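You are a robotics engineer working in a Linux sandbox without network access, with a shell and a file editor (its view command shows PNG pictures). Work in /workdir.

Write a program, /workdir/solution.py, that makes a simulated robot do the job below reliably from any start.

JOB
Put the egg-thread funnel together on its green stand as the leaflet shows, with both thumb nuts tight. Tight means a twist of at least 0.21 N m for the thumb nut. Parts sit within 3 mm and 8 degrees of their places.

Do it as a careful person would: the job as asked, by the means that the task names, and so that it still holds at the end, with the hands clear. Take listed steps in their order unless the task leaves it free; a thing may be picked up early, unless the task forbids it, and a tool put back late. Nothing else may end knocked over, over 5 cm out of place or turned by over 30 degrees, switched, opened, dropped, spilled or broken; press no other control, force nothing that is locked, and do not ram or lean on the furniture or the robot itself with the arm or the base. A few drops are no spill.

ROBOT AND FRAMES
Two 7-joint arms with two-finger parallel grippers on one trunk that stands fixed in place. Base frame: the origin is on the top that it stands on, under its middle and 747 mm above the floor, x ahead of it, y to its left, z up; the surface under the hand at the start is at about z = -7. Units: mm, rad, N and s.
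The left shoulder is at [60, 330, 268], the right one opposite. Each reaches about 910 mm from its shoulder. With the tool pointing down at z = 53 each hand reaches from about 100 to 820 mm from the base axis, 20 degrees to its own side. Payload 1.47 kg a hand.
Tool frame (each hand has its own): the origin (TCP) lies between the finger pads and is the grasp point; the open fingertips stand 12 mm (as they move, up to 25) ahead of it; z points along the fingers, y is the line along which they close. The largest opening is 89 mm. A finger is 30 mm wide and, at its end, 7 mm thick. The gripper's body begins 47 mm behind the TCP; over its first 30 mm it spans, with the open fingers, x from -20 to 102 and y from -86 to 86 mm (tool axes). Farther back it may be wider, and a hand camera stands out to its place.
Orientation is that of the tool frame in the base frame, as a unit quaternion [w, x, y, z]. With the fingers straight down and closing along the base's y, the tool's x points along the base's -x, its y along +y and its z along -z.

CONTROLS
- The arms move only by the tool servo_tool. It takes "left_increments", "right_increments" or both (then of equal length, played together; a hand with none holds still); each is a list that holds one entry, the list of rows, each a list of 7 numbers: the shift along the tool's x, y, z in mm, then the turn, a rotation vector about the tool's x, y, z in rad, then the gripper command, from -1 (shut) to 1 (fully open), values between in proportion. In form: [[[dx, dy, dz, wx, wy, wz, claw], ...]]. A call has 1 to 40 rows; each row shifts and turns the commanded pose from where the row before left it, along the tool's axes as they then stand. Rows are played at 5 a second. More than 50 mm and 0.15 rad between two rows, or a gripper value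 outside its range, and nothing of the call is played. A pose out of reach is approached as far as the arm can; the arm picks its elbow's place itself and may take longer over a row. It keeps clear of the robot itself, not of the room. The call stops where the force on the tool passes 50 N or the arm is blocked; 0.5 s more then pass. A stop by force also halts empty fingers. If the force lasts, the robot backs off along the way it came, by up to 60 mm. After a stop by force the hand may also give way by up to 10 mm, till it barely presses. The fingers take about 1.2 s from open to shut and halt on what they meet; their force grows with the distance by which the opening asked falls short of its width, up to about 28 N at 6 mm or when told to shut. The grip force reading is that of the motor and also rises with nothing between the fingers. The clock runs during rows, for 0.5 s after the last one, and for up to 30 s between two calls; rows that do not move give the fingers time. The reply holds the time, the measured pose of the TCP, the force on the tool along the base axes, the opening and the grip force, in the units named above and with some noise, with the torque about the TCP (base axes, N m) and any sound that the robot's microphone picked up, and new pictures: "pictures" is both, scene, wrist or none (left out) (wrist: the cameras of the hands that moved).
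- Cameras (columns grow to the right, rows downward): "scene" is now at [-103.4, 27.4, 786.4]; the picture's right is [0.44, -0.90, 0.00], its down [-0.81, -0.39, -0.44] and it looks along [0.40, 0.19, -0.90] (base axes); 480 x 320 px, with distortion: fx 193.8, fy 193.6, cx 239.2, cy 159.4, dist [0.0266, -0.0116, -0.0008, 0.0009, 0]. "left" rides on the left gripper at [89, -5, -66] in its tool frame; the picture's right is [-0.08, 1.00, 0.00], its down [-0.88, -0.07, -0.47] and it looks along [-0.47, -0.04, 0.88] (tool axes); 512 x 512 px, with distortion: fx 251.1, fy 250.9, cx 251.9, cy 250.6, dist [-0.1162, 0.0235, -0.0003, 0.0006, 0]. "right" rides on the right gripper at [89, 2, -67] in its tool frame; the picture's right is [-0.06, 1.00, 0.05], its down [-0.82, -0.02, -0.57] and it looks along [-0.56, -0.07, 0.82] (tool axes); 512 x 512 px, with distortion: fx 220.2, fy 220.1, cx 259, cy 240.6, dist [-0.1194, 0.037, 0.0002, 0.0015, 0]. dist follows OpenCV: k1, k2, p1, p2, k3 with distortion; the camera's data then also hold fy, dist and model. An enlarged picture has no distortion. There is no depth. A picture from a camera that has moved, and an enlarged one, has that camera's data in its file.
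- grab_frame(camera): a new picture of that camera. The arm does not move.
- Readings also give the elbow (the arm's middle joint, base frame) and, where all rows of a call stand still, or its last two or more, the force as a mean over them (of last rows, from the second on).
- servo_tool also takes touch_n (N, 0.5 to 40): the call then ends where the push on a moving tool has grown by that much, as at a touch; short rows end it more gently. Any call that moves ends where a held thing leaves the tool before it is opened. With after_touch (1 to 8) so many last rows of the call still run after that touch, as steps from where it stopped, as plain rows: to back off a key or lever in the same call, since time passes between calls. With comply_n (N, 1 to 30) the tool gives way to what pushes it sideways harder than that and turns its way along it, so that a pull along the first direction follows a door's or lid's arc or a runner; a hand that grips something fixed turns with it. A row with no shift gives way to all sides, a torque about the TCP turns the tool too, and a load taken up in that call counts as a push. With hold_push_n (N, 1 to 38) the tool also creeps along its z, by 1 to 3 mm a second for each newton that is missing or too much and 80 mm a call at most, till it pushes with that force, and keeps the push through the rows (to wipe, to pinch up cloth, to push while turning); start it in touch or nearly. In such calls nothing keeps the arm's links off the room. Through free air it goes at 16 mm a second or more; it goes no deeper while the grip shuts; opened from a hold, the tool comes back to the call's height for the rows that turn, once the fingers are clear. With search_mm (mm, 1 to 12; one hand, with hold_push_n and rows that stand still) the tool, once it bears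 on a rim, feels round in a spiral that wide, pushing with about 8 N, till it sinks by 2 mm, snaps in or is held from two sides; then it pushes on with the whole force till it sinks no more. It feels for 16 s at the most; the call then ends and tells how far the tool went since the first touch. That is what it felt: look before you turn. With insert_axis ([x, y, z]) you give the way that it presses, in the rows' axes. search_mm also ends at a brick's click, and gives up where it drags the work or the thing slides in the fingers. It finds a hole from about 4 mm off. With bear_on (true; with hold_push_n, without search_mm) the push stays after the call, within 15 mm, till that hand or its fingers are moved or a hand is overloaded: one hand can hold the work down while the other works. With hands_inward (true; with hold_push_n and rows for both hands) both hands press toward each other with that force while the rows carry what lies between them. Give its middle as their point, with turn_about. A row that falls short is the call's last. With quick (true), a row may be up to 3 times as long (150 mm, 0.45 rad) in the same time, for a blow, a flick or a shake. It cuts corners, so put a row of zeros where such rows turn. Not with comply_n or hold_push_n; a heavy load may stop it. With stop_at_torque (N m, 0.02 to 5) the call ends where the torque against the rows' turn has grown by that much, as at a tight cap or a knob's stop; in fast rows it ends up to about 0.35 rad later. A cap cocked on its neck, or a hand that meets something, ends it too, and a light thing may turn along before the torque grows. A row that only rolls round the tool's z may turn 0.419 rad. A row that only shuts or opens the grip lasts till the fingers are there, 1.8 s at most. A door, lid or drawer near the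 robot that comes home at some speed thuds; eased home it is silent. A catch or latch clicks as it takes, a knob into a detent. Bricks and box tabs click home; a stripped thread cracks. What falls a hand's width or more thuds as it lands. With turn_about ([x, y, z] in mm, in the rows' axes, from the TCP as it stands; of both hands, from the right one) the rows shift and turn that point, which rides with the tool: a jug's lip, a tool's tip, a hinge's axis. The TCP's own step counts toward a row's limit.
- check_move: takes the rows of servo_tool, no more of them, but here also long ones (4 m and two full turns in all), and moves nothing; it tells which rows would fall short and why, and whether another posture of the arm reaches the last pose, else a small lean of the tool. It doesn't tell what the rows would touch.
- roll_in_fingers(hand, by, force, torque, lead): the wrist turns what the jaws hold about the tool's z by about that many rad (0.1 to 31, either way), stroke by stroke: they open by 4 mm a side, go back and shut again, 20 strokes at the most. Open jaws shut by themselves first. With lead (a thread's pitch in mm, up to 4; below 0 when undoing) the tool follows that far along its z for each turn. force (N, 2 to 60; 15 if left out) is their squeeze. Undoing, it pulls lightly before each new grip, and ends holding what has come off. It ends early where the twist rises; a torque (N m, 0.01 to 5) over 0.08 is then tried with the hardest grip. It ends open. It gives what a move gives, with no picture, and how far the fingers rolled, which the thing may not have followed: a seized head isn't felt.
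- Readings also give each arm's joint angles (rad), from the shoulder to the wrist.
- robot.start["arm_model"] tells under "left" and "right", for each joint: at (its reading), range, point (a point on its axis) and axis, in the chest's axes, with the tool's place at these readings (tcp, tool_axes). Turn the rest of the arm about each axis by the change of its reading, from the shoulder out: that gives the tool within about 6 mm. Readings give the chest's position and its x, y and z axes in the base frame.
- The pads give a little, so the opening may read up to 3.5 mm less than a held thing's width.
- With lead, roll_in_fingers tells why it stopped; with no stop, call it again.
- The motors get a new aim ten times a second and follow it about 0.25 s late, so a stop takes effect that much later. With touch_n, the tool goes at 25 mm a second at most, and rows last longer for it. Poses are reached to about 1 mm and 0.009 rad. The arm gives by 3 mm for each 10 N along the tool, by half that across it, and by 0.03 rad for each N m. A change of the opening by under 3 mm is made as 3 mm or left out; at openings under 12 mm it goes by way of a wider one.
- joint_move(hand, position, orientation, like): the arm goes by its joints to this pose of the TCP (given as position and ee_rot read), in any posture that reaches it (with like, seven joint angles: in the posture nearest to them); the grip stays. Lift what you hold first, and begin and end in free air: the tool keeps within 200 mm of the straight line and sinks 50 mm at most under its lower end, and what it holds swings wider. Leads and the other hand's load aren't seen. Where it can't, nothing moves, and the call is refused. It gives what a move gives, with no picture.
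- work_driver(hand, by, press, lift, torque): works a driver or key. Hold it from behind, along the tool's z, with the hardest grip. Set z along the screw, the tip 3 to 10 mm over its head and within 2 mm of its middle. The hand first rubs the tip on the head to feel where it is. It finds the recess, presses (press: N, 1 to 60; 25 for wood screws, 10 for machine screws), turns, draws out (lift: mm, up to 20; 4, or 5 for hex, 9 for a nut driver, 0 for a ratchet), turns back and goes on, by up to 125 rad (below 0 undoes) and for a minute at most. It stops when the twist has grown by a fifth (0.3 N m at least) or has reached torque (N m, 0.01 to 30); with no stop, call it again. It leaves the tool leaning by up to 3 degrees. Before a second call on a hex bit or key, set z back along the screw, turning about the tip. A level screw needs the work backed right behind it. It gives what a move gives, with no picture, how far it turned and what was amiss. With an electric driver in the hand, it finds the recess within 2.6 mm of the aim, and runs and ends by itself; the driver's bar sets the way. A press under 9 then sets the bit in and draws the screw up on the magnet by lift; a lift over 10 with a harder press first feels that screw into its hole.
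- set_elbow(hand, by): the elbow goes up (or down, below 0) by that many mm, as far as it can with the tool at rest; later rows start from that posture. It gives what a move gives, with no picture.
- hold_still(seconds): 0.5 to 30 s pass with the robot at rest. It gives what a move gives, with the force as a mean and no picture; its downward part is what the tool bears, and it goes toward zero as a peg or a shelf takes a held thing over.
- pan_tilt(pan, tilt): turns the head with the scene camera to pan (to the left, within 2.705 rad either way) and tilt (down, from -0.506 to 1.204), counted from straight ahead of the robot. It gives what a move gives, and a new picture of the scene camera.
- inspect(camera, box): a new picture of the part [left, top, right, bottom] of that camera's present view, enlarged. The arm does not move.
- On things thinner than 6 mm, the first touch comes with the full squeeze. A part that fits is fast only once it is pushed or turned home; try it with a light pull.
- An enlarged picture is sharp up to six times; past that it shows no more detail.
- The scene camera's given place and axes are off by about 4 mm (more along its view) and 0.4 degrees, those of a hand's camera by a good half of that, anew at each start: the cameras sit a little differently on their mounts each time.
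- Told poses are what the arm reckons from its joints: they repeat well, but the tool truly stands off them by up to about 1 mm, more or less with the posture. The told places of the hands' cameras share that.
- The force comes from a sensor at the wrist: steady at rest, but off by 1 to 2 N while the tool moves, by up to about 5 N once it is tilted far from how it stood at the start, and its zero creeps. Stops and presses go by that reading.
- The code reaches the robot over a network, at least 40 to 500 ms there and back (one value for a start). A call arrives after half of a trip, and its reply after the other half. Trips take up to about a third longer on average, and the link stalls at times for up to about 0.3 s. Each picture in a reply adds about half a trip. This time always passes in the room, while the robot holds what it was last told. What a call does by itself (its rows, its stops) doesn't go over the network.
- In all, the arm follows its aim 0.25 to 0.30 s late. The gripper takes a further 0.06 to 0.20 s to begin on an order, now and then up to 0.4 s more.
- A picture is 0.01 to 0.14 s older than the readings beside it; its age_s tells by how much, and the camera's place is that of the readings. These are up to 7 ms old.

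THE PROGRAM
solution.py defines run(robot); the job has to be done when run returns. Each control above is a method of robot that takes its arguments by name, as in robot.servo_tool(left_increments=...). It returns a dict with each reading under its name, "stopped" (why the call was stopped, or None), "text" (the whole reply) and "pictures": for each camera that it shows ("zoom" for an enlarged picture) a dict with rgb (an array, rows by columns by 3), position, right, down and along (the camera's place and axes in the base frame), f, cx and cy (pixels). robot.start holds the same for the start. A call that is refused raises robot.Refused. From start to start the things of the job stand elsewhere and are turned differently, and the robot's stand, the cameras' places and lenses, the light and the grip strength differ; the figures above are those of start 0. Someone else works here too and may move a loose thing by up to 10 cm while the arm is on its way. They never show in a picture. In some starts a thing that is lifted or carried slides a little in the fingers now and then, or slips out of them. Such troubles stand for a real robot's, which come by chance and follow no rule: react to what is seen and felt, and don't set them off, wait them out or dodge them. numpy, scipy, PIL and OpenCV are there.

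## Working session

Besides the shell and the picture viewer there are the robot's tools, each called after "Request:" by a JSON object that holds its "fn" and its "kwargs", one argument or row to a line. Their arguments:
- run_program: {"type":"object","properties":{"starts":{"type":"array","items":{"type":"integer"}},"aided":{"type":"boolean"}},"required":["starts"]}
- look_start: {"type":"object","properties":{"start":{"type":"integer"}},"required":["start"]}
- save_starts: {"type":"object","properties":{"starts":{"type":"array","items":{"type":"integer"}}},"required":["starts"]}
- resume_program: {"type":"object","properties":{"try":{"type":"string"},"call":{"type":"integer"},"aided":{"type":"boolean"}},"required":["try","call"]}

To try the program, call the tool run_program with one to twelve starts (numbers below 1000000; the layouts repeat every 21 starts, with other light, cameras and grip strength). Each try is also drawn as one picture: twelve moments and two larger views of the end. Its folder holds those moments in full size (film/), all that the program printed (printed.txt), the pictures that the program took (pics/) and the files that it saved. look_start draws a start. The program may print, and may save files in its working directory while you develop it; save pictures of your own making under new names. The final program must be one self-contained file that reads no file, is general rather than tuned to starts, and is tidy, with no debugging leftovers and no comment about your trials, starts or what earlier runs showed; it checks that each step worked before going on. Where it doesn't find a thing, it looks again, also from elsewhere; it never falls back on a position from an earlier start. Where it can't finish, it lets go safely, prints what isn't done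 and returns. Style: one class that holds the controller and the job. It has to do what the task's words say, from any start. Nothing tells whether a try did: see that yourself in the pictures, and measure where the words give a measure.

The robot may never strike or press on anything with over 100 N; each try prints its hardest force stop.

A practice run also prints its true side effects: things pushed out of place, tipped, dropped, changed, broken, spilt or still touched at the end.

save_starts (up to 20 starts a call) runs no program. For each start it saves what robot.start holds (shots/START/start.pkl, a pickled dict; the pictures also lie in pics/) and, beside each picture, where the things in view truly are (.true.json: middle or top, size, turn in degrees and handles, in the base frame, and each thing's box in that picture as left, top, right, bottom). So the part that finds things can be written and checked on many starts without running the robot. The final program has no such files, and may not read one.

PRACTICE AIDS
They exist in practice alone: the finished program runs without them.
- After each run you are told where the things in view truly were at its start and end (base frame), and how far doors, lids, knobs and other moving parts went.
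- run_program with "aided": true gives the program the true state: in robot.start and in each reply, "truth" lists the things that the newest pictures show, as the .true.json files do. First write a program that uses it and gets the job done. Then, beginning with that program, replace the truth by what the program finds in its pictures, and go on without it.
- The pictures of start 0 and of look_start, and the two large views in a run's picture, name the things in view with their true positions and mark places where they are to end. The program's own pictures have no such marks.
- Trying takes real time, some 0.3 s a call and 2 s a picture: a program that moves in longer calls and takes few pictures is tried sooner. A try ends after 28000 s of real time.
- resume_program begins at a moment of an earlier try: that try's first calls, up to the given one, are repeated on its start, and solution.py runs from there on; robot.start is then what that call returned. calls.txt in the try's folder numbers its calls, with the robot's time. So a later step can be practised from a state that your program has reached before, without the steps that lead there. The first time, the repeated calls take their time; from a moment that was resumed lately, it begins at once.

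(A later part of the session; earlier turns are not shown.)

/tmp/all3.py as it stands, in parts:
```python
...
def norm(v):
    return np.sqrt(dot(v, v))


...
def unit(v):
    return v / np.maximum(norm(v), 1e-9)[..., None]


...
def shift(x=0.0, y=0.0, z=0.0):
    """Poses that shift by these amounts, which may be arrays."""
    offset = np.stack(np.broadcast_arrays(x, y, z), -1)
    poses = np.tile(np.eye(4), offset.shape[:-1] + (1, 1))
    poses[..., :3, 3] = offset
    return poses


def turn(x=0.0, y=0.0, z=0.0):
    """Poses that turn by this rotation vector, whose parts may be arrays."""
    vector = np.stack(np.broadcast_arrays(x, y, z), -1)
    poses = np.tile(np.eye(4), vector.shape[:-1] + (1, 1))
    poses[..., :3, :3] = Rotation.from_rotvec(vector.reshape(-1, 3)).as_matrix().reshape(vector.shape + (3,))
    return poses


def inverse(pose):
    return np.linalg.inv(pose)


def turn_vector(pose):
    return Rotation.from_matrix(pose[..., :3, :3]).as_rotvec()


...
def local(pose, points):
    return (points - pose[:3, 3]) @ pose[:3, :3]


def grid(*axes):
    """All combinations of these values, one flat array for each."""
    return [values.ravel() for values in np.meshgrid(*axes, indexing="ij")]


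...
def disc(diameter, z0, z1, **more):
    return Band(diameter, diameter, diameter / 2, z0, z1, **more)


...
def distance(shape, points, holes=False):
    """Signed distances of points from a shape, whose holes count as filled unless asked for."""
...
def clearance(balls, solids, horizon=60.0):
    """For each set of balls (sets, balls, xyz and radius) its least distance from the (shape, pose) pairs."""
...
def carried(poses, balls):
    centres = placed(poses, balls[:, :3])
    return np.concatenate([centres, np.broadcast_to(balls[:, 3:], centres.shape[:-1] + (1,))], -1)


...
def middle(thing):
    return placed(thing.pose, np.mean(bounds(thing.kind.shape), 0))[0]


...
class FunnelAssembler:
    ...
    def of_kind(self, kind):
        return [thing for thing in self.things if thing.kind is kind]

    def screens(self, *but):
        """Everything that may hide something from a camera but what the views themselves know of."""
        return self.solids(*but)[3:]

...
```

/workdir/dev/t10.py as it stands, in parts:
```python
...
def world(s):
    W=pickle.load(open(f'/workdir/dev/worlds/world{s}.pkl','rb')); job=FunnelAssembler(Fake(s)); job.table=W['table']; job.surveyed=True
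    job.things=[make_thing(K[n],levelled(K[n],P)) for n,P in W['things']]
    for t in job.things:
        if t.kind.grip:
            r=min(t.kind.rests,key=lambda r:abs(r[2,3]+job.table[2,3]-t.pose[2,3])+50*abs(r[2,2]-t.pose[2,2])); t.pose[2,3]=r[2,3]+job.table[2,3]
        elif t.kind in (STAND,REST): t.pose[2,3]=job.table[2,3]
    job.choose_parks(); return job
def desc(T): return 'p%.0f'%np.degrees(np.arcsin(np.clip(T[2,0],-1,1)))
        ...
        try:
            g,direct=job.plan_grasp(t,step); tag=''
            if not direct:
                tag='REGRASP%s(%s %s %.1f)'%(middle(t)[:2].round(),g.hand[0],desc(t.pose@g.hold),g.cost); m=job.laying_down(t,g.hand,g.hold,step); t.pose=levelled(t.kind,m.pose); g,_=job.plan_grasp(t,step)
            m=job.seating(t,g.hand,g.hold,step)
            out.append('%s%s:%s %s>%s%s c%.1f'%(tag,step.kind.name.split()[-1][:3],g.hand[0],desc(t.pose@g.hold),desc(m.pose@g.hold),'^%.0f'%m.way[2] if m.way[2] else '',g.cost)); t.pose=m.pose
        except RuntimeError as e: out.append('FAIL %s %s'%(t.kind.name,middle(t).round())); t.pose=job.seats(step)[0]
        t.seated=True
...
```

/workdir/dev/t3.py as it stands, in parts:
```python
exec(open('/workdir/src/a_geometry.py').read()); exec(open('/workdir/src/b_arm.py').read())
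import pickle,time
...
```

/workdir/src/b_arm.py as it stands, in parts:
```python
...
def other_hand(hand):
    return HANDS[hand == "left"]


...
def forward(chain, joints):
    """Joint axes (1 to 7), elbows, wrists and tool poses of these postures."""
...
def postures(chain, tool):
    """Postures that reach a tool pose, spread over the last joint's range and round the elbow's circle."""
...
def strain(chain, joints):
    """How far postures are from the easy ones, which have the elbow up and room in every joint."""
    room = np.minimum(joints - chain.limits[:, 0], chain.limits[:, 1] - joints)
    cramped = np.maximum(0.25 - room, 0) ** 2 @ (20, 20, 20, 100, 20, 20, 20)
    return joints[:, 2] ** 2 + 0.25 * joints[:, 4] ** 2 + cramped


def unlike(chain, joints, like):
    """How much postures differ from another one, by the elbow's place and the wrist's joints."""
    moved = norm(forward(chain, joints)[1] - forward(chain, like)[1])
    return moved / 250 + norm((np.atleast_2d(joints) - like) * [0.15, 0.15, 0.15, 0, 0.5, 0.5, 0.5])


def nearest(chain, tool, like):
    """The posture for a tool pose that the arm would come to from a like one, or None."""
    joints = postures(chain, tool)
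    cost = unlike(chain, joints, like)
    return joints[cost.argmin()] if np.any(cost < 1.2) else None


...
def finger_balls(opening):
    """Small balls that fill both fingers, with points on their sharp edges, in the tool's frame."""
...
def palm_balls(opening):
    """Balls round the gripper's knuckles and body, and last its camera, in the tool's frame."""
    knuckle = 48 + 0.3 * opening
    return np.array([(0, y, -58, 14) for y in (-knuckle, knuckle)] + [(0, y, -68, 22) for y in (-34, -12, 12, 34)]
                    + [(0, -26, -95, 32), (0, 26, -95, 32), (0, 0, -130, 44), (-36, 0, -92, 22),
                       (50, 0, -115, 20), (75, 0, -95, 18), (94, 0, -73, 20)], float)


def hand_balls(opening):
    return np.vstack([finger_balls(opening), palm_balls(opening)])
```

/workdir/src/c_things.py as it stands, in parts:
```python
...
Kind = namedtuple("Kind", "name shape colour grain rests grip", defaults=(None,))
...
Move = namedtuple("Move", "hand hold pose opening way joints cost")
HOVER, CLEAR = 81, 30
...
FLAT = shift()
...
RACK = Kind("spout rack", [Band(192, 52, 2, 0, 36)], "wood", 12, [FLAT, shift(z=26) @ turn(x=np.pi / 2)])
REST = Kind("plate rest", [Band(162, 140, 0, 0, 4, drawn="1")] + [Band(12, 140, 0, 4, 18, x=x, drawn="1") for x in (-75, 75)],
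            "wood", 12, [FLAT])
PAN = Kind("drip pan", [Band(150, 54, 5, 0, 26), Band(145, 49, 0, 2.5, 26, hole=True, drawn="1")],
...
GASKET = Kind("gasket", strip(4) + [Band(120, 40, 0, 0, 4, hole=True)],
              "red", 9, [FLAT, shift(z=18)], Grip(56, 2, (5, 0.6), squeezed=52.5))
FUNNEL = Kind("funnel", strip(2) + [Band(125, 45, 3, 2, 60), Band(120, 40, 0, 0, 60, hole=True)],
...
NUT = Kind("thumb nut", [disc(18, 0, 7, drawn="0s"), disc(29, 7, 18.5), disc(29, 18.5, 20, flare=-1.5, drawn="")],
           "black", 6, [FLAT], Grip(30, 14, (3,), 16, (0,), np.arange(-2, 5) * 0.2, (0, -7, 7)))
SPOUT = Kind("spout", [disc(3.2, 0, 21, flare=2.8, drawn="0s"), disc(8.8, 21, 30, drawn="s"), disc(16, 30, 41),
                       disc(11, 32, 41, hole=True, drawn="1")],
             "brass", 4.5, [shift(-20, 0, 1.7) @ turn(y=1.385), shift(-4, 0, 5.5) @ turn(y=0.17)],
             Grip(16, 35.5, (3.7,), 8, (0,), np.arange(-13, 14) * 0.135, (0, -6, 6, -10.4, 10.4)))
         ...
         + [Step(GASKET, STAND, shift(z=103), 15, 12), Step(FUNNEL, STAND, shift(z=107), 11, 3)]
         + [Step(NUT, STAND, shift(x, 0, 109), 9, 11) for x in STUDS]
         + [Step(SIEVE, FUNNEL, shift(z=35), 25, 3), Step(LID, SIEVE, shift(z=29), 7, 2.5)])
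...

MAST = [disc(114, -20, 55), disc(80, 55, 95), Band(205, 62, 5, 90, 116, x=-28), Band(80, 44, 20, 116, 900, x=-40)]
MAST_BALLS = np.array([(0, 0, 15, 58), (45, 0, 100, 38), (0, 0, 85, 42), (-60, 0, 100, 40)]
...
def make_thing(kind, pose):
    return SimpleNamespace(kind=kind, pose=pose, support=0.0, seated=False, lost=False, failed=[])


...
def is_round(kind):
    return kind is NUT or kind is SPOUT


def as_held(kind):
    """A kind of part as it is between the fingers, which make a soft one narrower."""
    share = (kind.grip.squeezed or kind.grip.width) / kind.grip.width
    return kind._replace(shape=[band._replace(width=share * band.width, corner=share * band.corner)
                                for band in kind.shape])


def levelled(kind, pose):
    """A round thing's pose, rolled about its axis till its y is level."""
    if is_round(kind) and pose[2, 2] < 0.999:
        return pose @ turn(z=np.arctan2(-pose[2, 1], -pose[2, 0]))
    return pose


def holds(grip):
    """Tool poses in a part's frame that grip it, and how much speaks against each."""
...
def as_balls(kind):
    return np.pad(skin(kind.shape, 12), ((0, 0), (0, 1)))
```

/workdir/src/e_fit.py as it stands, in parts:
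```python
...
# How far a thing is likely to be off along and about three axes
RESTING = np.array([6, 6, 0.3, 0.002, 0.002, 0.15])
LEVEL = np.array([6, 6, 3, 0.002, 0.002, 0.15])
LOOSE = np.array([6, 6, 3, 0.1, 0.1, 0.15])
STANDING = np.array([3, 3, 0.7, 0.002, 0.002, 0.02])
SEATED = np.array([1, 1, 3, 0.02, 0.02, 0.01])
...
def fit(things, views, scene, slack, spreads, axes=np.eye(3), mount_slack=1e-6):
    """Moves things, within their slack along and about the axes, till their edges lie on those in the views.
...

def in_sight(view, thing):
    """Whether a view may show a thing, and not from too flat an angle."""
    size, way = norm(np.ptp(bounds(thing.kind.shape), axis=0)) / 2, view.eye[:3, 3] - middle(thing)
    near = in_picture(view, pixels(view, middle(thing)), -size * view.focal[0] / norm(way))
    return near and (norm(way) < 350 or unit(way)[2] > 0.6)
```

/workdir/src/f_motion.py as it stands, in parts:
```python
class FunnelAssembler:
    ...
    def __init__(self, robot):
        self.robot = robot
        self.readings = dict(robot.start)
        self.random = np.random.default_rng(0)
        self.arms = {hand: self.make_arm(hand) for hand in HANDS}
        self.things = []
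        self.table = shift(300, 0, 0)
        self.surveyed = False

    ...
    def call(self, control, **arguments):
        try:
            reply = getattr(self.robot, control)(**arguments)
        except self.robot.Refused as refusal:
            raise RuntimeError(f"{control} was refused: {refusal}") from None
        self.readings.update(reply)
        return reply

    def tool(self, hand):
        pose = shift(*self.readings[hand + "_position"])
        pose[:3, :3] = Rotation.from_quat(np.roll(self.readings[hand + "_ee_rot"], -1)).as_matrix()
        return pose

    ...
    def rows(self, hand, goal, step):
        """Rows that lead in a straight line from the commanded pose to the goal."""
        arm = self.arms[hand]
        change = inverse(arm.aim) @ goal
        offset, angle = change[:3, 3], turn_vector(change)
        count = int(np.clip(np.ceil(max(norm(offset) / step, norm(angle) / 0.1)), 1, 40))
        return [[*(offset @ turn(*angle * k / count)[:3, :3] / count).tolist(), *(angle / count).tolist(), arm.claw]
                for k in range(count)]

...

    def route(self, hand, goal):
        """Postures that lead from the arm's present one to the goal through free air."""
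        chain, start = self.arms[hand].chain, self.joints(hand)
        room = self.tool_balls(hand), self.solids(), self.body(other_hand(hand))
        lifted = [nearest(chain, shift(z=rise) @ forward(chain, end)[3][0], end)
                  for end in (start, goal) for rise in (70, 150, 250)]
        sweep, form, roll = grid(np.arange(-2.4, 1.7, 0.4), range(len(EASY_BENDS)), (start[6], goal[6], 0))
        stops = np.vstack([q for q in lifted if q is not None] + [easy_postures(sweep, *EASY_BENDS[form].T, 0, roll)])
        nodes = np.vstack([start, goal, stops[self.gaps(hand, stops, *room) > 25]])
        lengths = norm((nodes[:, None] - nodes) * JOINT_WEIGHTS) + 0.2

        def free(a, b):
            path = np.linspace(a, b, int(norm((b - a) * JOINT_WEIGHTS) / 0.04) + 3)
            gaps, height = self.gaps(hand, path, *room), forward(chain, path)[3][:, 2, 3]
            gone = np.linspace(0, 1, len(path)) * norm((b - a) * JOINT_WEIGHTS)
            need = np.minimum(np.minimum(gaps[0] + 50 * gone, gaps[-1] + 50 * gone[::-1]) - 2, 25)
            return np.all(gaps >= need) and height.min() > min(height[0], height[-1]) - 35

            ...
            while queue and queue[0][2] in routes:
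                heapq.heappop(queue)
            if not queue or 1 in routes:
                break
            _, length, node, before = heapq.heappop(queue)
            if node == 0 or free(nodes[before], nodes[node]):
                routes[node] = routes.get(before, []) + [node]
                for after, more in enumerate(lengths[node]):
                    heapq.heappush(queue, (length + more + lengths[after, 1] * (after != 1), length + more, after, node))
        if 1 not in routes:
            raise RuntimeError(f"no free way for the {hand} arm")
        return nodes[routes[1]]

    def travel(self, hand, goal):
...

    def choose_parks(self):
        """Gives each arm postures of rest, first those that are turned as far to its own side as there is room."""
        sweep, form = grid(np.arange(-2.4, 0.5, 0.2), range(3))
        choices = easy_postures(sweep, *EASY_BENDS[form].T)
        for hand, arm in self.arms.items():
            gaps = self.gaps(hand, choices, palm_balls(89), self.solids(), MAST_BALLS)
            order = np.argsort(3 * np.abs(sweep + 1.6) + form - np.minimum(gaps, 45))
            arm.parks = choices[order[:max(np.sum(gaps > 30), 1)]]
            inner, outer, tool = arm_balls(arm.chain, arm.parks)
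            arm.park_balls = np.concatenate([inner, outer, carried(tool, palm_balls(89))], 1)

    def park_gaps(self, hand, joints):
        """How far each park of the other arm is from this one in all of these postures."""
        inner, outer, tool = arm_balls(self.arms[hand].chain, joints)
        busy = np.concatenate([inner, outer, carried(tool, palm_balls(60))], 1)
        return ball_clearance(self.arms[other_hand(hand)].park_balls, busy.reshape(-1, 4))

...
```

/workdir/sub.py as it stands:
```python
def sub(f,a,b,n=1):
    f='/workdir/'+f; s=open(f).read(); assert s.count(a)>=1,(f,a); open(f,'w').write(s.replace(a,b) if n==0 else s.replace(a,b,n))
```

View /tmp/a.png

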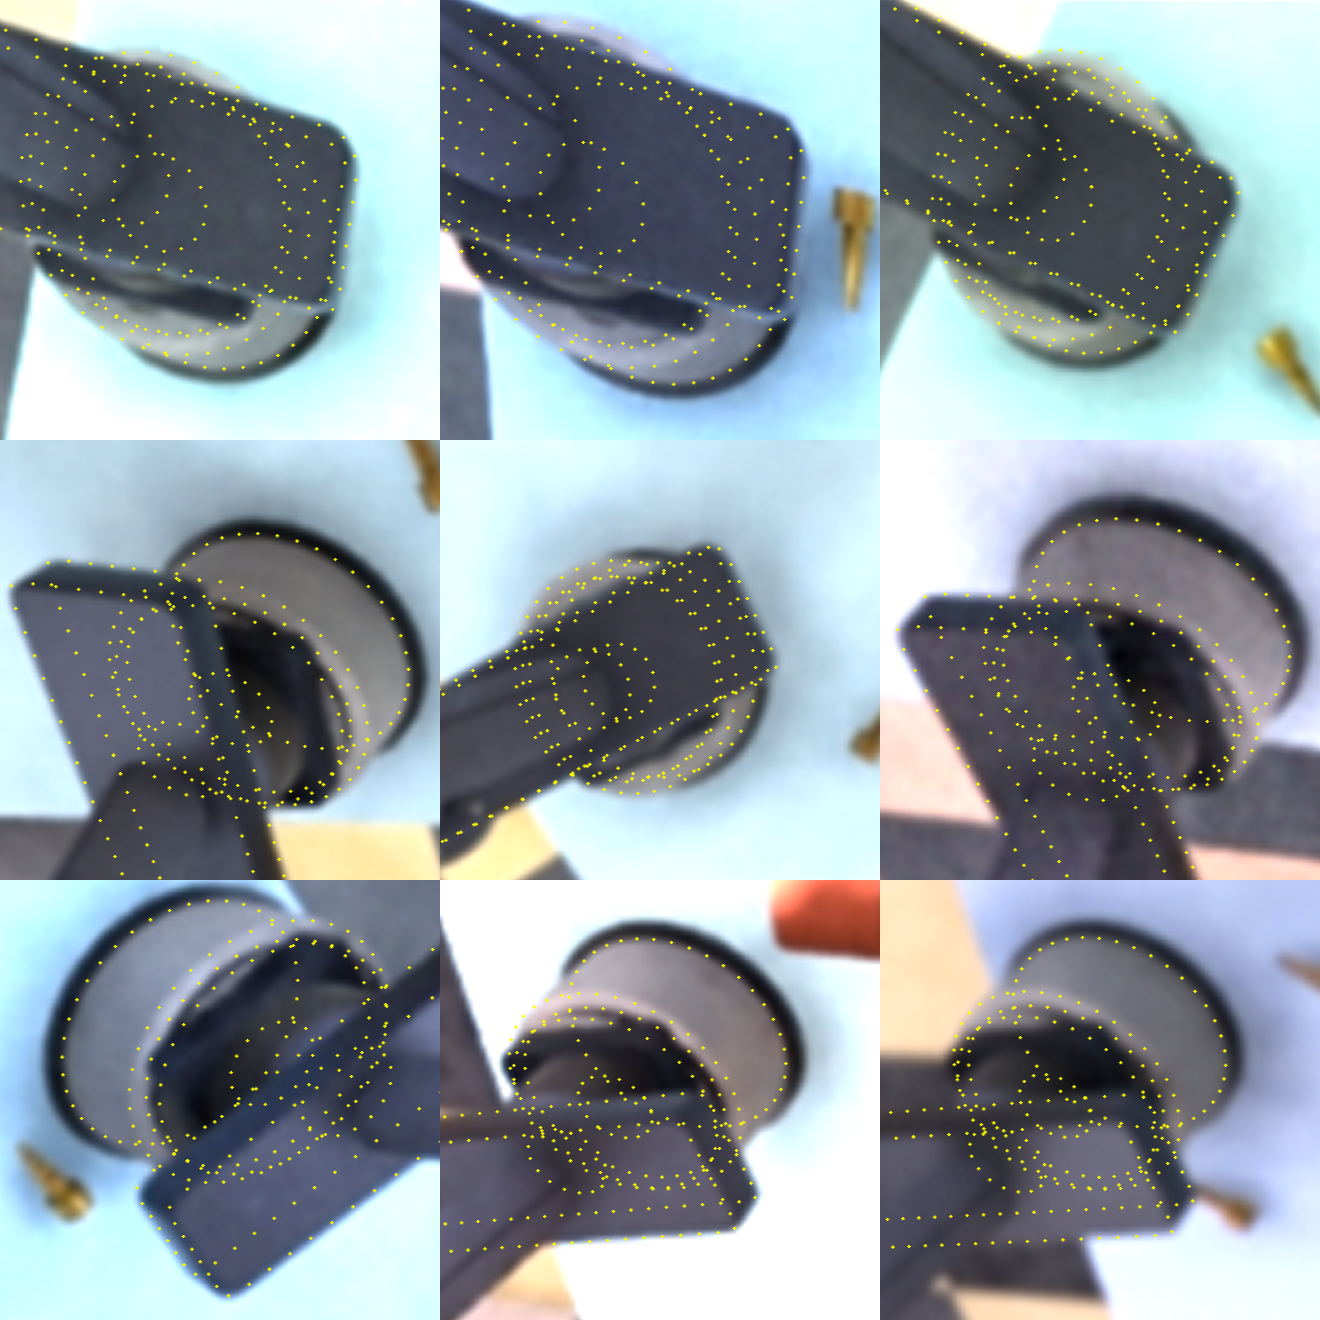

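```bash
cd /workdir && rm -rf src_ctx4 && cp -r src src_ctx4 && cat > /tmp/ed.py <<'EOF'
import sys; sys.path.insert(0,'/workdir')
from sub import sub
sub('src/c_things.py','''MAST = [disc(114, -20, 55), disc(80, 55, 95), Band(205, 62, 5, 90, 116, x=-28), Band(80, 44, 20, 116, 900, x=-40)]''',
'''MAST = [disc(107, -20, 2), disc(101, 0, 46), disc(90, 46, 64), disc(70, 64, 90), Band(203, 54, 5, 87, 107, x=-28),
        Band(80, 44, 20, 107, 900, x=-40)]''')
sub('src/c_things.py','''WALLS =''','''ARM_COLUMN = [disc(126, 0, 320)]
WALLS =''')
sub('src/c_things.py','squeezed=52.5','squeezed=47')
sub('src/c_things.py','shift(x, 0, 109), 9, 11','shift(x, 0, 110), 8, 10')
sub('src/c_things.py','support=0.0, seated=False, lost=False, failed=[])','support=0.0, seated=False, threaded=False, tries=0)')
sub('src/c_things.py','''def as_held(kind):
    """A kind of part as it is between the fingers, which make a soft one narrower."""
    share = (kind.grip.squeezed or kind.grip.width) / kind.grip.width
''','''def as_held(kind, opening):
    """A kind of part as it is between the fingers, which make a soft one narrower."""
    share = opening / kind.grip.width if kind.grip.squeezed else 1
''')
sub('src/c_things.py','''REST = Kind("plate rest", [Band(162, 140, 0, 0, 4, drawn="1")] + [Band(12, 140, 0, 4, 18, x=x, drawn="1") for x in (-75, 75)],
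            "wood", 12, [FLAT])''','''REST = Kind("plate rest", [Band(162, 140, 0, 0, 4, drawn="1")]
            + [Band(12, 140, 0, 4, 18, x=x, drawn="1") for x in (-75, 75)], "wood", 12, [FLAT])''')
sub('src/b_arm.py','''    return joints[:, 2] ** 2 + 0.25 * joints[:, 4] ** 2 + cramped''','''    return joints[:, 2] ** 2 + 0.25 * joints[:, 4] ** 2 + cramped + 3 * (joints[:, 5] < 0.1)''')
sub('src/e_fit.py','RESTING = np.array([6, 6, 0.3, 0.002, 0.002, 0.15])','RESTING = np.array([6, 6, 0.3, 1e-4, 1e-4, 0.15])')
sub('src/e_fit.py','LEVEL = np.array([6, 6, 3, 0.002, 0.002, 0.15])','LEVEL = np.array([6, 6, 3, 1e-4, 1e-4, 0.15])')
sub('src/e_fit.py','STANDING = np.array([3, 3, 0.7, 0.002, 0.002, 0.02])','STANDING = np.array([3, 3, 0.7, 1e-4, 1e-4, 0.02])')
sub('src/e_fit.py','''def in_sight(view, thing):''','''def best_fit(kind, poses, views, scene, slack, axes=np.eye(3)):
    """The thing that fits the views best from one of these poses; later ones are tried only while it fits badly."""
    best = make_thing(kind, poses[0])
    for pose in poses:
        thing = make_thing(kind, pose)
        fit([thing], views, scene, slack, np.array([0.35, 0.2, 0.1, 0.05]) * kind.grain, axes)
        best = thing if thing.support > best.support else best
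        if pose is poses[0] and best.support > 0.55:
            break
    return best


def in_sight(view, thing):''')
sub('src/e_fit.py','''    for pose in poses:
        thing = make_thing(kind, pose)''','''    for i, pose in enumerate(poses):
        thing = make_thing(kind, pose)''')
sub('src/e_fit.py','if pose is poses[0] and best','if i == 0 and best')
# motion
sub('src/f_motion.py','''        self.things = []
''','''        self.things, self.last_seen = [], {}
        self.attempt, self.failures = None, []
''')
sub('src/f_motion.py','''    def route(self, hand, goal):
        """Postures that lead from the arm's present one to the goal through free air."""''','''    def route(self, hand, goal, margin):
        """Postures that lead from the arm's present one to the goal through free air, or None."""''')
sub('src/f_motion.py','*room) > 25]])','*room) > margin]])')
sub('src/f_motion.py','- 2, 25)','- 2, margin)')
sub('src/f_motion.py','''                    heapq.heappush(queue, (length + more + lengths[after, 1] * (after != 1), length + more, after, node))
        if 1 not in routes:
            raise RuntimeError(f"no free way for the {hand} arm")
        return nodes[routes[1]]
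''','''                    left = lengths[after, 1] * (after != 1)
                    heapq.heappush(queue, (length + more + left, length + more, after, node))
        return list(nodes[routes[1]]) if 1 in routes else None

    def hop(self, hand, joints, splits=3):
        """Takes an arm to a nearby posture by its joints. A hop that is refused is tried in halves."""
        arm = self.arms[hand]
        pose = forward(arm.chain, joints)[3][0]
        try:
            reply = self.call("joint_move", hand=hand, position=pose[:3, 3].tolist(), like=joints.tolist(),
                              orientation=np.roll(Rotation.from_matrix(pose[:3, :3]).as_quat(), 1).tolist())
        except RuntimeError:
            if not splits:
                raise
            self.hop(hand, (self.joints(hand) + joints) / 2, splits - 1)
            return self.hop(hand, joints, splits - 1)
        arm.aim = self.tool(hand) if reply["stopped"] else pose
        if reply["stopped"]:
            raise RuntimeError(f"the {hand} arm was stopped: {reply['stopped']}")
        if unlike(arm.chain, self.joints(hand), joints)[0] > 0.8:
            raise RuntimeError(f"the {hand} arm took another posture")
''')
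s=open('/workdir/src/f_motion.py').read()
a=s.index('        arm = self.arms[hand]\n        stops = self.route'); b=s.index('    def choose_parks')
s=s[:a]+'''        stops = self.route(hand, goal, 25) or self.route(hand, goal, 10)
        if not stops:
            raise RuntimeError(f"no free way for the {hand} arm")
        for a, b in zip(stops, stops[1:]):
            tools = forward(self.arms[hand].chain, np.linspace(a, b, 8))[3]
            turning = norm(turn_vector(inverse(tools[:-1]) @ tools[1:])).sum()
            hops = max(np.abs(b - a)[:6].max() / 1.3, abs(b - a)[6] / 1.8, turning / 2.2)
            for joints in np.linspace(a, b, int(hops) + 2)[1:]:
                self.hop(hand, joints)

'''+s[b:]
open('/workdir/src/f_motion.py','w').write(s)
EOF
python /tmp/ed.py && cat > src/h_plan.py <<'EOF'
    # Planning

    def columns(self):
        """The room round the arms' columns that the robot keeps the hands out of."""
        return [(ARM_COLUMN, shift(*arm.chain.shoulder[:2])) for arm in self.arms.values()]

    def misgivings(self, tools):
        """A cost for tool poses that are like those at which something has gone wrong."""
        return 2.5 * sum((norm((tools - pose)[..., :3, 3]) < 30) & (norm((tools - pose)[..., :3, :3]).max(-1) < 0.25)
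                         for pose in self.failures)

    def stance(self, hand, path, solids):
        """The easiest clear postures along a straight path of tool poses and their cost, or None."""
        chain = self.arms[hand].chain
        joints = postures(chain, path[0])
        joints = joints[np.argsort(strain(chain, joints))[:60]]
        if not len(joints):
            return None
        room = palm_balls(60)[6:], solids, self.arms[other_hand(hand)].park_balls[0, :8]
        gaps = self.gaps(hand, joints, *room)
        costs = strain(chain, joints) + 15 / np.maximum(gaps, 1)
        far = max(norm(path[0, :2, 3] - chain.shoulder[:2]) - 420, 0) / 100
        for first in joints[np.argsort(costs + 1000 * (gaps < 6))[:min(np.sum(gaps >= 6), 9):3]]:
            way = [first]
            for pose in path[1:]:
                way.append(nearest(chain, pose, way[-1]) if way[-1] is not None else None)
            if way[-1] is not None and np.abs(np.diff(way, axis=0)).max() < 0.5:
                way = np.array(way)
                gap = min(self.gaps(hand, way, *room).min(), self.park_gaps(hand, way).max())
                if gap >= 6:
                    return way, strain(chain, way).max() + 15 / gap + far + 3 * max(1.1 - way[:, 3].min(), 0)
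        return None

    def grasps(self, thing):
        """Ways to pick a thing up, roughly the best first."""
        grip, solids = thing.kind.grip, self.solids(thing)
        near = solids + self.columns()
        poses, costs = holds(grip)
        tools = thing.pose @ poses
        costs = costs + self.misgivings(tools)
        fits = clearance(carried(poses, finger_balls(grip.width + 1)), [(thing.kind.shape, FLAT)]) > -0.5
        fits &= (tools[:, 2, 2] < -0.35) & (np.abs(tools[:, 2, 1]) < 0.3)
        poses, costs, tools = poses[fits], costs[fits], tools[fits]
        choices = []
        for opening, narrow in ((grip.width + 16, 0), (grip.width + 8, 1.5)) * bool(fits.any()):
            balls = gripping_balls(opening, grip.width)
            gaps = clearance(carried(tools, balls), near)
            sideways = clearance(carried(tools, balls), near[:2] + near[3:])
            choices += [(costs[i] + narrow + 5 / sideways[i], i, opening, balls) for i in np.flatnonzero(gaps > 1.2)]
        for cost, i, opening, balls in sorted(choices, key=lambda choice: choice[0]):
            load = carried(inverse(poses[i]), as_balls(thing.kind))
            for way in (UP, unit(UP - tools[i, :3, 2]), -tools[i, :3, 2]):
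                path = shift(*np.outer(way, np.linspace(0, HOVER, 10))) @ tools[i]
                if (clearance(carried(path[1:], balls), near).min() > 2
                        and clearance(carried(path[1:], load), solids).min() > -1.5):
                    for hand in HANDS:
                        found = self.stance(hand, path[::3], solids)
                        if found:
                            yield Move(hand, poses[i], thing.pose, opening, way * HOVER, found[0], cost + found[1])
                    break

    def placing(self, thing, hand, hold, seats, entry, drop):
        """The best way to bring a thing that is held like this down to one of these seats, or None."""
        grip, solids = thing.kind.grip, self.solids(thing)
        opening = grip.width + (6 if thing.kind is SPOUT else 14)
        balls, near = gripping_balls(opening, grip.squeezed or grip.width), solids + self.columns()
        rises, best = np.arange(0, drop + 0.1, 1.5), None
        for seat in seats:
            clear = clearance(carried(shift(z=rises) @ seat @ hold, balls), near) > 0.7
            rise = rises[np.argmax(clear)]
            path = shift(z=np.linspace(rise, entry + CLEAR, 7)) @ seat @ hold
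            if clear.any() and clearance(carried(path, balls), near).min() > 0.5:
                found = self.stance(hand, path[::3], solids)
                cost = found and found[1] + rise / 6 + 0.1 * found[0][0, 6] ** 2 + self.misgivings(seat @ hold)
                if found and (best is None or cost < best.cost):
                    best = Move(hand, hold, seat, opening, rise * UP, found[0], cost)
        return best

    def seating(self, thing, hand, hold, step):
        """The best way to seat a part that is held like this, or None. A nut must lie on the tool's axis."""
        if step.kind is NUT and (hold[2, 2] > -0.995 or norm(hold[:2, 3]) > 3):
            return None
        yaws = np.linspace(0, 2 * np.pi, 16 if is_round(step.kind) else 2, False)
        seats = self.of_kind(step.host)[0].pose @ step.seat @ turn(z=yaws)
        return self.placing(thing, hand, hold, seats, step.entry, step.drop)

    def direct_grasp(self, thing, step, choices=4):
        """The best way to pick a part up from which it can go straight to its seat, or None."""
        plans = []
        for grasp in islice(self.grasps(thing), 60):
            seating = self.seating(thing, grasp.hand, grasp.hold, step)
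            if seating:
                plans.append(grasp._replace(cost=grasp.cost + seating.cost))
            if len(plans) == choices:
                break
        return min(plans, key=lambda plan: plan.cost, default=None)

    def free_spots(self, *but):
        """Poses on the table that are far from everything and easy to reach, the best first."""
        x, y = grid(np.arange(-360, 361, 30), np.arange(-570, 571, 30))
        spots = self.table @ shift(x, y)
        room = clearance(carried(spots, np.array([(0, 0, 10, 0)])), self.solids(*but)[:2] + self.screens(*but), 130)
        reach = np.array([norm((spots[:, :3, 3] - arm.chain.shoulder)[:, :2]) for arm in self.arms.values()])
        merit = room - 0.5 * np.abs(reach.min(0) - 370) - 0.2 * np.maximum(reach.max(0) - 650, 0)
        chosen = []
        for i in np.argsort(-merit)[:150]:
            if room[i] > 45 and all(norm((spots[i] - spot)[:3, 3]) > 100 for spot in chosen):
                chosen.append(spots[i])
        return chosen[:5]

    def laying_down(self, thing, hand, hold, step=None):
        """A way to lay a held thing on the table, where given so that a new grip serves the step, or None."""
        solids = self.solids(thing)
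        for spot in self.free_spots(thing):
            options = []
            for yaw in np.linspace(0, 2 * np.pi, 8, False):
                pose = spot @ turn(z=yaw) @ thing.kind.rests[0]
                if clearance(carried(pose[None], as_balls(thing.kind)), solids[:2] + solids[3:])[0] > 20:
                    rolls = np.linspace(0, 2 * np.pi, 8 if thing.kind is SPOUT else 1, False)
                    options.append(self.placing(thing, hand, hold, pose @ turn(z=rolls), 0, 4))
            for move in sorted(filter(None, options), key=lambda move: move.cost)[:3]:
                moved, thing.pose = thing.pose, levelled(thing.kind, move.pose)
                serves = step is None or self.direct_grasp(thing, step, 1)
                thing.pose = moved
                if serves:
                    return move
        return None

    def plan_grasp(self, thing, step):
        """A way to pick a part up, for its seat if that can be done and else for laying it down elsewhere."""
        grasp = self.direct_grasp(thing, step)
        if grasp is None or grasp.cost > 12:
            for other in sorted(islice(self.grasps(thing), 8), key=lambda move: move.cost):
                worth_it = grasp is None or other.cost < grasp.cost - 9
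                if worth_it and self.laying_down(thing, other.hand, other.hold, step):
                    return other
        if grasp is None:
            raise RuntimeError(f"no grip for the {thing.kind.name}")
        return grasp

EOF
cat > /tmp/ed.py <<'EOF'
import sys; sys.path.insert(0,'/workdir')
from sub import sub
sub('src/b_arm.py','''def hand_balls(opening):
    return np.vstack([finger_balls(opening), palm_balls(opening)])
''','''def hand_balls(opening):
    return np.vstack([finger_balls(opening), palm_balls(opening)])


def gripping_balls(opening, width):
    """Balls round a hand that shuts from an opening to a width."""
    return np.vstack([finger_balls(opening), finger_balls(width), palm_balls(opening) + (0, 0, 0, 3)])
''')
sub('dev/t10.py','g,direct=job.plan_grasp(t,step); tag=\'\'\n            if not direct:','g=job.plan_grasp(t,step); tag=\'\'\n            if not job.seating(t,g.hand,g.hold,step):')
sub('dev/t10.py','g,_=job.plan_grasp','g=job.plan_grasp')
sub('dev/t10.py','t.pose=job.seats(step)[0]','t.pose=job.of_kind(step.host)[0].pose@step.seat')
EOF
python /tmp/ed.py; export OMP_NUM_THREADS=1 OPENBLAS_NUM_THREADS=1; (python dev/t10.py 7 0 3 4 6 8 1 2 5 9 > /tmp/o1.txt 2>&1 &) ; sleep 1; python dev/t10.py 16 17 18 19 10 14 11 12 13 15 > /tmp/o2.txt 2>&1; sleep 20; cat /tmp/o1.txt /tmp/o2.txt
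```

```text
7 pan:l p17>p17 c4.1 | pla:l p-8>p-8 c7.1 | spo:l p17>p-62^16 c5.9 | spo:l p56>p-23^9 c6.2 | spo:l p10>p-70^12 c4.4 | spo:l p64>p-16^6 c4.2 | spo:r p41>p-39^15 c11.2 | gas:l p0>p-0^6 c3.6 | fun:l p0>p-0 c0.8 | nut:l p-0>p-0 c3.9 | nut:l p0>p-0 c1.6 | sie:l p0>p-0 c0.7 | lid:l p-0>p-0 c2.1 16 s
0 pan:l p17>p17 c3.4 | pla:l p-0>p-0 c4.2 | FAIL spout [170. 258.  -2.] | spo:l p-6>p-85^10 c6.9 | spo:r p2>p-77^18 c8.6 | spo:l p21>p79^10 c9.2 | spo:r p56>p-23^9 c4.9 | gas:l p-8>p-8^8 c2.7 | fun:l p0>p-0 c0.7 | nut:l p0>p-0 c6.0 | nut:l p0>p-0 c1.9 | sie:l p-0>p-0 c1.1 | lid:l p-0>p-0 c2.4 13 s
3 pan:l p8>p8 c3.0 | pla:l p0>p0 c1.3 | spo:l p-6>p-85^16 c9.3 | spo:r p56>p-23^9 c5.2 | spo:l p56>p-23^9 c4.3 | spo:l p64>p-15^6 c4.5 | spo:r p64>p-15^6 c5.9 | gas:l p-0>p0^6 c2.1 | fun:l p8>p8 c2.4 | nut:l p-0>p-0 c2.6 | REGRASP[  95. -252.](l p-23 4.1)nut:l p0>p-0 c2.8 | sie:l p0>p0 c1.3 | lid:r p-0>p-0 c2.8 19 s
4 pan:r p17>p17 c4.2 | pla:l p0>p-0 c3.8 | spo:l p48>p-31^12 c5.6 | spo:l p10>p-70^14 c10.6 | spo:l p2>p-77^12 c6.0 | spo:l p64>p-15^6 c4.7 | spo:l p10>p-70^12 c6.2 | gas:l p0>p-0^6 c2.1 | fun:l p0>p-0 c1.0 | nut:l p0>p-0 c0.9 | nut:r p0>p-0 c1.3 | sie:l p0>p-0 c1.2 | lid:l p0>p-0 c1.2 15 s
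6 pan:r p8>p8 c2.9 | pla:r p-0>p0 c5.2 | spo:r p41>p-39^15 c5.8 | spo:r p48>p-31^12 c4.7 | spo:l p64>p-16^6 c3.7 | spo:r p64>p-16^6 c3.7 | spo:r p33>p-46^16 c7.1 | gas:l p0>p-0^6 c4.4 | fun:l p-0>p-0 c1.0 | nut:r p-0>p0 c4.8 | nut:r p0>p0 c1.3 | sie:r p0>p0 c1.0 | lid:r p0>p0 c0.6 16 s
8 pan:r p17>p17 c3.0 | pla:l p0>p0 c5.5 | spo:l p10>p-70^12 c6.1 | spo:l p33>p-46^16 c5.8 | spo:l p10>p-70^14 c5.7 | spo:l p64>p-15^6 c5.6 | spo:l p10>p-70^12 c4.7 | gas:l p-8>p-8^8 c2.9 | fun:l p-0>p0 c0.8 | nut:r p-0>p0 c3.0 | nut:r p-0>p0 c0.9 | sie:r p0>p-0 c1.4 | lid:r p-0>p-0 c1.3 15 s
1 pan:r p17>p17 c3.1 | pla:l p8>p8 c5.6 | spo:l p41>p-39^15 c8.0 | spo:l p10>p-70^12 c5.6 | spo:l p6>p85^10 c7.5 | spo:l p56>p-23^9 c3.8 | spo:l p-23>p-23^6 c5.0 | gas:l p0>p-0^6 c2.2 | fun:l p-0>p-0 c0.7 | nut:l p0>p0 c5.2 | nut:l p0>p0 c3.1 | sie:r p0>p0 c1.2 | lid:r p-0>p0 c1.2 17 s
2 pan:l p17>p17 c3.8 | pla:l p0>p-0 c2.3 | spo:l p21>p79^14 c7.7 | spo:l p10>p-70^12 c5.2 | spo:l p10>p-70^14 c5.0 | spo:l p10>p-70^12 c6.0 | spo:l p2>p-77^2 c5.9 | gas:l p0>p-0^6 c2.1 | fun:l p-0>p-0 c1.0 | nut:l p0>p-0 c1.9 | nut:l p-0>p-0 c2.6 | sie:r p-0>p0 c2.2 | lid:l p-0>p-0 c1.1 15 s
5 pan:r p17>p17 c3.8 | pla:l p-8>p-8 c3.6 | spo:l p41>p-39^15 c4.7 | spo:l p56>p-23^9 c6.6 | spo:l p17>p-62^16 c6.0 | spo:l p64>p-16^6 c5.5 | spo:l p48>p-31^12 c5.1 | gas:l p-0>p-0^6 c4.1 | fun:l p0>p-0 c0.7 | nut:l p0>p-0 c1.9 | nut:l p-0>p-0 c1.9 | sie:l p-0>p-0 c1.2 | lid:l p0>p-0 c0.8 17 s
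9 pan:l p17>p17 c5.5 | pla:l p-0>p0 c3.3 | spo:r p64>p-15^6 c5.2 | spo:l p10>p-70^14 c6.0 | spo:l p10>p-70^14 c6.5 | spo:l p10>p-70^14 c4.9 | spo:l p41>p-39^15 c6.1 | gas:l p-0>p0^6 c2.1 | fun:l p0>p0 c0.7 | nut:l p0>p0 c2.0 | nut:l p0>p0 c2.7 | sie:l p0>p0 c1.6 | lid:l p-0>p0 c0.6 16 s
16 pan:r p17>p17 c4.2 | pla:l p-0>p0 c1.3 | spo:l p56>p-23^9 c5.0 | spo:l p6>p85^10 c8.5 | spo:l p-6>p-85^16 c8.1 | spo:l p-2>p77^12 c5.7 | spo:l p10>p-70^12 c5.3 | gas:l p0>p0^6 c2.1 | fun:l p-0>p0 c1.1 | nut:r p-0>p-0 c4.0 | REGRASP[  82. -241.](l p-23 3.3)nut:l p0>p0 c1.4 | sie:l p0>p0 c1.1 | lid:r p-0>p-0 c1.9 18 s
17 pan:l p17>p17 c3.0 | pla:l p-0>p-0 c5.8 | FAIL spout [ 95. 248.  -1.] | spo:l p10>p-70^12 c5.7 | spo:r p10>p-70^12 c7.7 | spo:l p48>p-31^12 c7.0 | spo:l p64>p-16^6 c5.4 | gas:l p-8>p-8^8 c4.1 | fun:l p-0>p-0 c0.7 | nut:l p-0>p-0 c3.0 | nut:r p-0>p0 c2.3 | sie:l p0>p-0 c1.0 | lid:l p-0>p-0 c0.6 16 s
18 pan:r p17>p17 c3.4 | pla:l p8>p8 c4.5 | spo:l p10>p-70^12 c4.2 | spo:l p10>p-70^12 c6.3 | REGRASP[107. -14.](l p-21 5.4)spo:r p64>p-15^6 c5.1 | spo:r p56>p-23^9 c5.6 | spo:r p56>p-23^9 c4.4 | gas:l p0>p0^6 c2.2 | fun:l p0>p0 c0.7 | nut:l p0>p0 c2.9 | nut:l p0>p0 c1.8 | sie:r p-0>p-0 c1.8 | lid:l p0>p0 c0.8 18 s
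19 pan:l p17>p17 c3.1 | pla:l p-8>p-8 c6.6 | spo:l p-2>p77^12 c6.3 | spo:l p10>p-70^12 c5.4 | spo:l p-10>p70^12 c6.8 | FAIL spout [94. 33. -1.] | FAIL spout [176.  -4.  -1.] | gas:l p-0>p-0^6 c2.6 | fun:l p0>p-0 c1.1 | nut:l p0>p-0 c1.8 | nut:l p0>p-0 c2.7 | sie:l p-0>p-0 c1.5 | lid:l p-0>p-0 c0.6 12 s
10 pan:r p17>p17 c3.0 | pla:r p-0>p-0 c3.3 | spo:r p2>p-77^12 c4.8 | spo:r p2>p-77^12 c5.3 | spo:r p41>p-39^15 c6.5 | spo:r p2>p-77^12 c10.6 | spo:r p-23>p-23^6 c5.8 | gas:r p8>p8^8 c3.7 | fun:r p-0>p-0 c1.1 | nut:r p-0>p0 c7.5 | nut:r p0>p0 c2.9 | sie:r p0>p-0 c0.7 | lid:l p-0>p-0 c3.4 15 s
14 pan:r p17>p17 c5.0 | pla:l p-8>p-8 c5.1 | spo:l p48>p-31^12 c4.5 | spo:l p56>p-23^9 c4.8 | spo:l p2>p-77^18 c6.4 | spo:l p41>p-39^15 c5.8 | spo:l p48>p-31^12 c7.3 | gas:l p-8>p-8^8 c4.8 | fun:l p-8>p-8 c1.6 | nut:l p0>p0 c9.9 | nut:l p-0>p0 c2.0 | sie:l p-0>p0 c2.4 | lid:l p0>p-0 c0.8 15 s
11 pan:r p17>p17 c4.4 | pla:l p-8>p-8 c7.1 | spo:l p-6>p-85^10 c4.9 | spo:r p41>p-39^15 c8.1 | spo:l p-6>p-85^10 c8.9 | spo:l p56>p-23^9 c4.3 | spo:r p48>p-31^12 c7.5 | gas:l p-8>p-8^8 c4.1 | fun:l p-0>p-0 c1.6 | nut:l p-0>p-0 c2.6 | REGRASP[111. -42.](l p-23 1.0)nut:l p0>p0 c4.6 | sie:l p0>p-0 c1.1 | lid:l p0>p0 c0.7 17 s
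12 pan:r p17>p17 c4.5 | pla:l p-8>p-8 c6.7 | spo:l p10>p-70^12 c4.7 | spo:l p64>p-16^6 c5.1 | spo:l p2>p-77^12 c6.2 | FAIL spout [ 89. -66.  -0.] | spo:l p64>p-16^6 c4.9 | gas:l p-0>p-0^6 c4.9 | fun:l p0>p-0 c0.6 | nut:r p-0>p-0 c2.0 | nut:r p0>p0 c2.4 | sie:r p-0>p0 c1.4 | lid:l p0>p-0 c1.5 14 s
13 pan:l p17>p17 c3.3 | pla:l p8>p8 c1.6 | spo:l p10>p-70^12 c5.4 | spo:l p10>p-70^12 c5.8 | spo:l p48>p-31^12 c5.7 | spo:l p10>p-70^12 c5.8 | spo:l p10>p-70^12 c4.8 | gas:l p-0>p-0^6 c2.1 | fun:l p0>p-0 c0.7 | nut:l p0>p-0 c2.4 | REGRASP[ 154. -293.](l p-23 3.5)nut:l p0>p-0 c0.8 | sie:r p-0>p0 c1.9 | lid:l p0>p-0 c1.3 17 s
15 pan:l p17>p17 c3.0 | pla:l p0>p0 c1.3 | spo:r p-2>p77^12 c7.7 | spo:l p6>p85^10 c6.8 | spo:l p56>p-23^9 c5.4 | spo:l p10>p-70^12 c5.9 | spo:l p2>p-77^12 c6.0 | gas:l p0>p0^6 c2.6 | fun:l p-0>p0 c1.4 | nut:r p0>p-0 c1.0 | nut:l p0>p-0 c3.1 | sie:l p0>p0 c2.7 | lid:l p-0>p-0 c0.6 15 s
```

```bash
cd /workdir && export OMP_NUM_THREADS=1 OPENBLAS_NUM_THREADS=1 && cat > /tmp/m.py <<'EOF'
__name__='x'
exec(open('/workdir/dev/t10.py').read())
for s,xy in ((0,(170,258)),(17,(95,248)),(19,(94,33)),(19,(176,-4)),(12,(89,-66))):
    job=world(s)
    for k,st in enumerate(STEPS[:2]):
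        t=job.of_kind(st.kind)[0]; t.pose=job.of_kind(STAND)[0].pose@st.seat; t.seated=True
    sp=job.of_kind(SPOUT); k=int(np.argmin([norm(middle(t)[:2]-xy) for t in sp]))
    for j in range(k): sp[j].pose=job.of_kind(PLATE)[0].pose@STEPS[2+j].seat
    t=sp[k]; step=STEPS[2+k]
    G=list(islice(job.grasps(t),200))
    print(s,xy,'k',k,'axis',t.pose[:3,2],len(G),[(g.hand[0],desc(t.pose@g.hold),round(g.cost,1),bool(job.seating(t,g.hand,g.hold,step))) for g in G[:30:2]])
    print('   near',[(o.kind.name,middle(o).round()) for o in job.things if o is not t and distance(o.kind.shape,local(o.pose,middle(t)[None]))[0]<90], 'spots',[p[:2,3].round() for p in job.free_spots(t)])
EOF
python /tmp/m.py
```

```text
0 (170, 258) k 0 axis [-0.09  0.98  0.18] 0 []
   near [('stand', array([253., 217.,  52.])), ('drip pan', array([253., 217.,  21.]))] spots [array([ 420., -313.]), array([413., 290.]), array([436.,  81.]), array([  5., 697.]), array([ 536., -270.])]
17 (95, 248) k 0 axis [0.73 0.66 0.18] 0 []
   near [('spout', array([102., 162.,  -1.]))] spots [array([ 420., -264.]), array([375.,  33.]), array([ 305., -311.]), array([-82., 662.]), array([ 538., -246.])]
19 (94, 33) k 3 axis [-0.77 -0.61  0.18] 0 []
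   near [('thumb nut', array([135.,  85.,   3.])), ('spout', array([176.,  -4.,  -1.]))] spots [array([ 410., -220.]), array([ 440., -340.]), array([ 320., -280.]), array([410., 110.]), array([ 440., -100.])]
19 (176, -4) k 4 axis [ 0.3  -0.93  0.18] 0 []
   near [('stand', array([267., 207.,  52.])), ('spout rack', array([231., -58.,  11.])), ('thumb nut', array([135.,  85.,   3.]))] spots [array([ 410., -220.]), array([ 440., -340.]), array([ 320., -280.]), array([410., 110.]), array([ 440., -100.])]
12 (89, -66) k 3 axis [-0.86 -0.48  0.18] 0 []
   near [('spout', array([  67., -156.,   -0.]))] spots [array([399., 160.]), array([304., -62.]), array([ 433., -410.]), array([ 509., -281.]), array([-105.,  617.])]
```

```bash
cd /workdir && export OMP_NUM_THREADS=1 OPENBLAS_NUM_THREADS=1 && cat > /tmp/m.py <<'EOF'
__name__='x'
exec(open('/workdir/dev/t10.py').read())
for s,xy in ((0,(170,258)),(17,(95,248)),(19,(94,33)),(19,(176,-4)),(12,(89,-66))):
    job=world(s)
    for k,st in enumerate(STEPS[:2]):
        t=job.of_kind(st.kind)[0]; t.pose=job.of_kind(STAND)[0].pose@st.seat; t.seated=True
    sp=job.of_kind(SPOUT); k=int(np.argmin([norm(middle(t)[:2]-xy) for t in sp]))
    t=sp[k]; grip=t.kind.grip; solids=job.solids(t); near=solids+job.columns()
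    poses,costs=holds(grip); tools=t.pose@poses
    fits=clearance(carried(poses, finger_balls(grip.width + 1)), [(t.kind.shape, FLAT)]) > -0.5
    fits &= (tools[:, 2, 2] < -0.35) & (np.abs(tools[:, 2, 1]) < 0.3); tools=tools[fits]
    print(s,xy,fits.sum(),t.pose[2,3]-job.table[2,3])
    balls=gripping_balls(24,16); G=np.array([clearance(carried(tools,balls),[x]) for x in near])
    names=['mast','walls','ground','foot','foot']+[o.kind.name for o in job.things if o is not t]+['col','col']
    ok=G[2]>1.2
    for i in np.argsort(-np.where(ok,np.delete(G,2,0).min(0),-99))[:5]: print('   ',desc(tools[i]),tools[i,:3,2],{names[j]:round(G[j,i],1) for j in range(len(near)) if G[j,i]<8})
EOF
python /tmp/m.py
```

```text
0 (170, 258) 120 1.7000000000000002
    p-21 [-0.03  0.36 -0.93] {'ground': np.float64(1.6), 'foot': np.float64(7.4), 'stand': np.float64(3.4), 'spout plate': np.float64(-7.9)}
    p21 [-0.03  0.36 -0.93] {'ground': np.float64(1.6), 'foot': np.float64(7.4), 'stand': np.float64(3.4), 'spout plate': np.float64(-7.9)}
    p21 [-0.03  0.36 -0.93] {'ground': np.float64(3.1), 'foot': np.float64(7.4), 'stand': np.float64(4.5), 'spout plate': np.float64(-8.0)}
    p-21 [-0.03  0.36 -0.93] {'ground': np.float64(3.1), 'foot': np.float64(7.4), 'stand': np.float64(4.5), 'spout plate': np.float64(-8.0)}
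    p6 [-0.01  0.1  -1.  ] {'ground': np.float64(2.0), 'foot': np.float64(7.8), 'stand': np.float64(3.8), 'spout plate': np.float64(-8.2)}
17 (95, 248) 120 1.7000000000000002
    p64 [-0.67 -0.6  -0.44] {'ground': np.float64(2.5), 'foot': np.float64(-4.0), 'spout plate': np.float64(6.4), 'col': np.float64(-20.0)}
    p56 [-0.62 -0.56 -0.56] {'ground': np.float64(2.4), 'foot': np.float64(-4.1), 'col': np.float64(-25.6)}
    p48 [-0.56 -0.5  -0.66] {'ground': np.float64(2.4), 'foot': np.float64(-4.1), 'col': np.float64(-32.0)}
    p-21 [ 0.27  0.24 -0.93] {'ground': np.float64(1.6), 'foot': np.float64(-4.9), 'col': np.float64(-33.0)}
    p21 [ 0.27  0.24 -0.93] {'ground': np.float64(1.6), 'foot': np.float64(-4.9), 'col': np.float64(-33.0)}
19 (94, 33) 120 1.7000000000000002
    p21 [-0.28 -0.22 -0.93] {'mast': np.float64(-2.8), 'ground': np.float64(3.1)}
    p21 [-0.28 -0.22 -0.93] {'mast': np.float64(-4.4), 'ground': np.float64(1.6)}
    p-21 [-0.28 -0.22 -0.93] {'mast': np.float64(-6.6), 'ground': np.float64(1.6)}
    p-21 [-0.28 -0.22 -0.93] {'mast': np.float64(-6.8), 'ground': np.float64(3.1)}
    p-13 [-0.18 -0.14 -0.97] {'mast': np.float64(-9.5), 'ground': np.float64(3.6)}
19 (176, -4) 120 1.7000000000000002
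    p6 [ 0.03 -0.09 -1.  ] {'ground': np.float64(2.0), 'spout rack': np.float64(1.6)}
    p-6 [ 0.03 -0.09 -1.  ] {'ground': np.float64(2.0), 'spout rack': np.float64(1.6)}
    p2 [-0.01  0.03 -1.  ] {'ground': np.float64(4.4), 'spout rack': np.float64(0.8)}
    p-2 [-0.01  0.03 -1.  ] {'ground': np.float64(4.4), 'spout rack': np.float64(0.8)}
    p6 [ 0.03 -0.09 -1.  ] {'ground': np.float64(2.5), 'spout rack': np.float64(0.2)}
12 (89, -66) 120 1.7000000000000002
    p-25 [ 0.37  0.21 -0.9 ] {'mast': np.float64(-5.6), 'ground': np.float64(3.0)}
    p25 [ 0.37  0.21 -0.9 ] {'mast': np.float64(-5.6), 'ground': np.float64(3.0)}
    p33 [ 0.47  0.27 -0.84] {'mast': np.float64(-6.1), 'ground': np.float64(2.7)}
    p-33 [ 0.47  0.27 -0.84] {'mast': np.float64(-6.1), 'ground': np.float64(2.7)}
    p-17 [ 0.26  0.15 -0.95] {'mast': np.float64(-7.4), 'ground': np.float64(2.0)}
```

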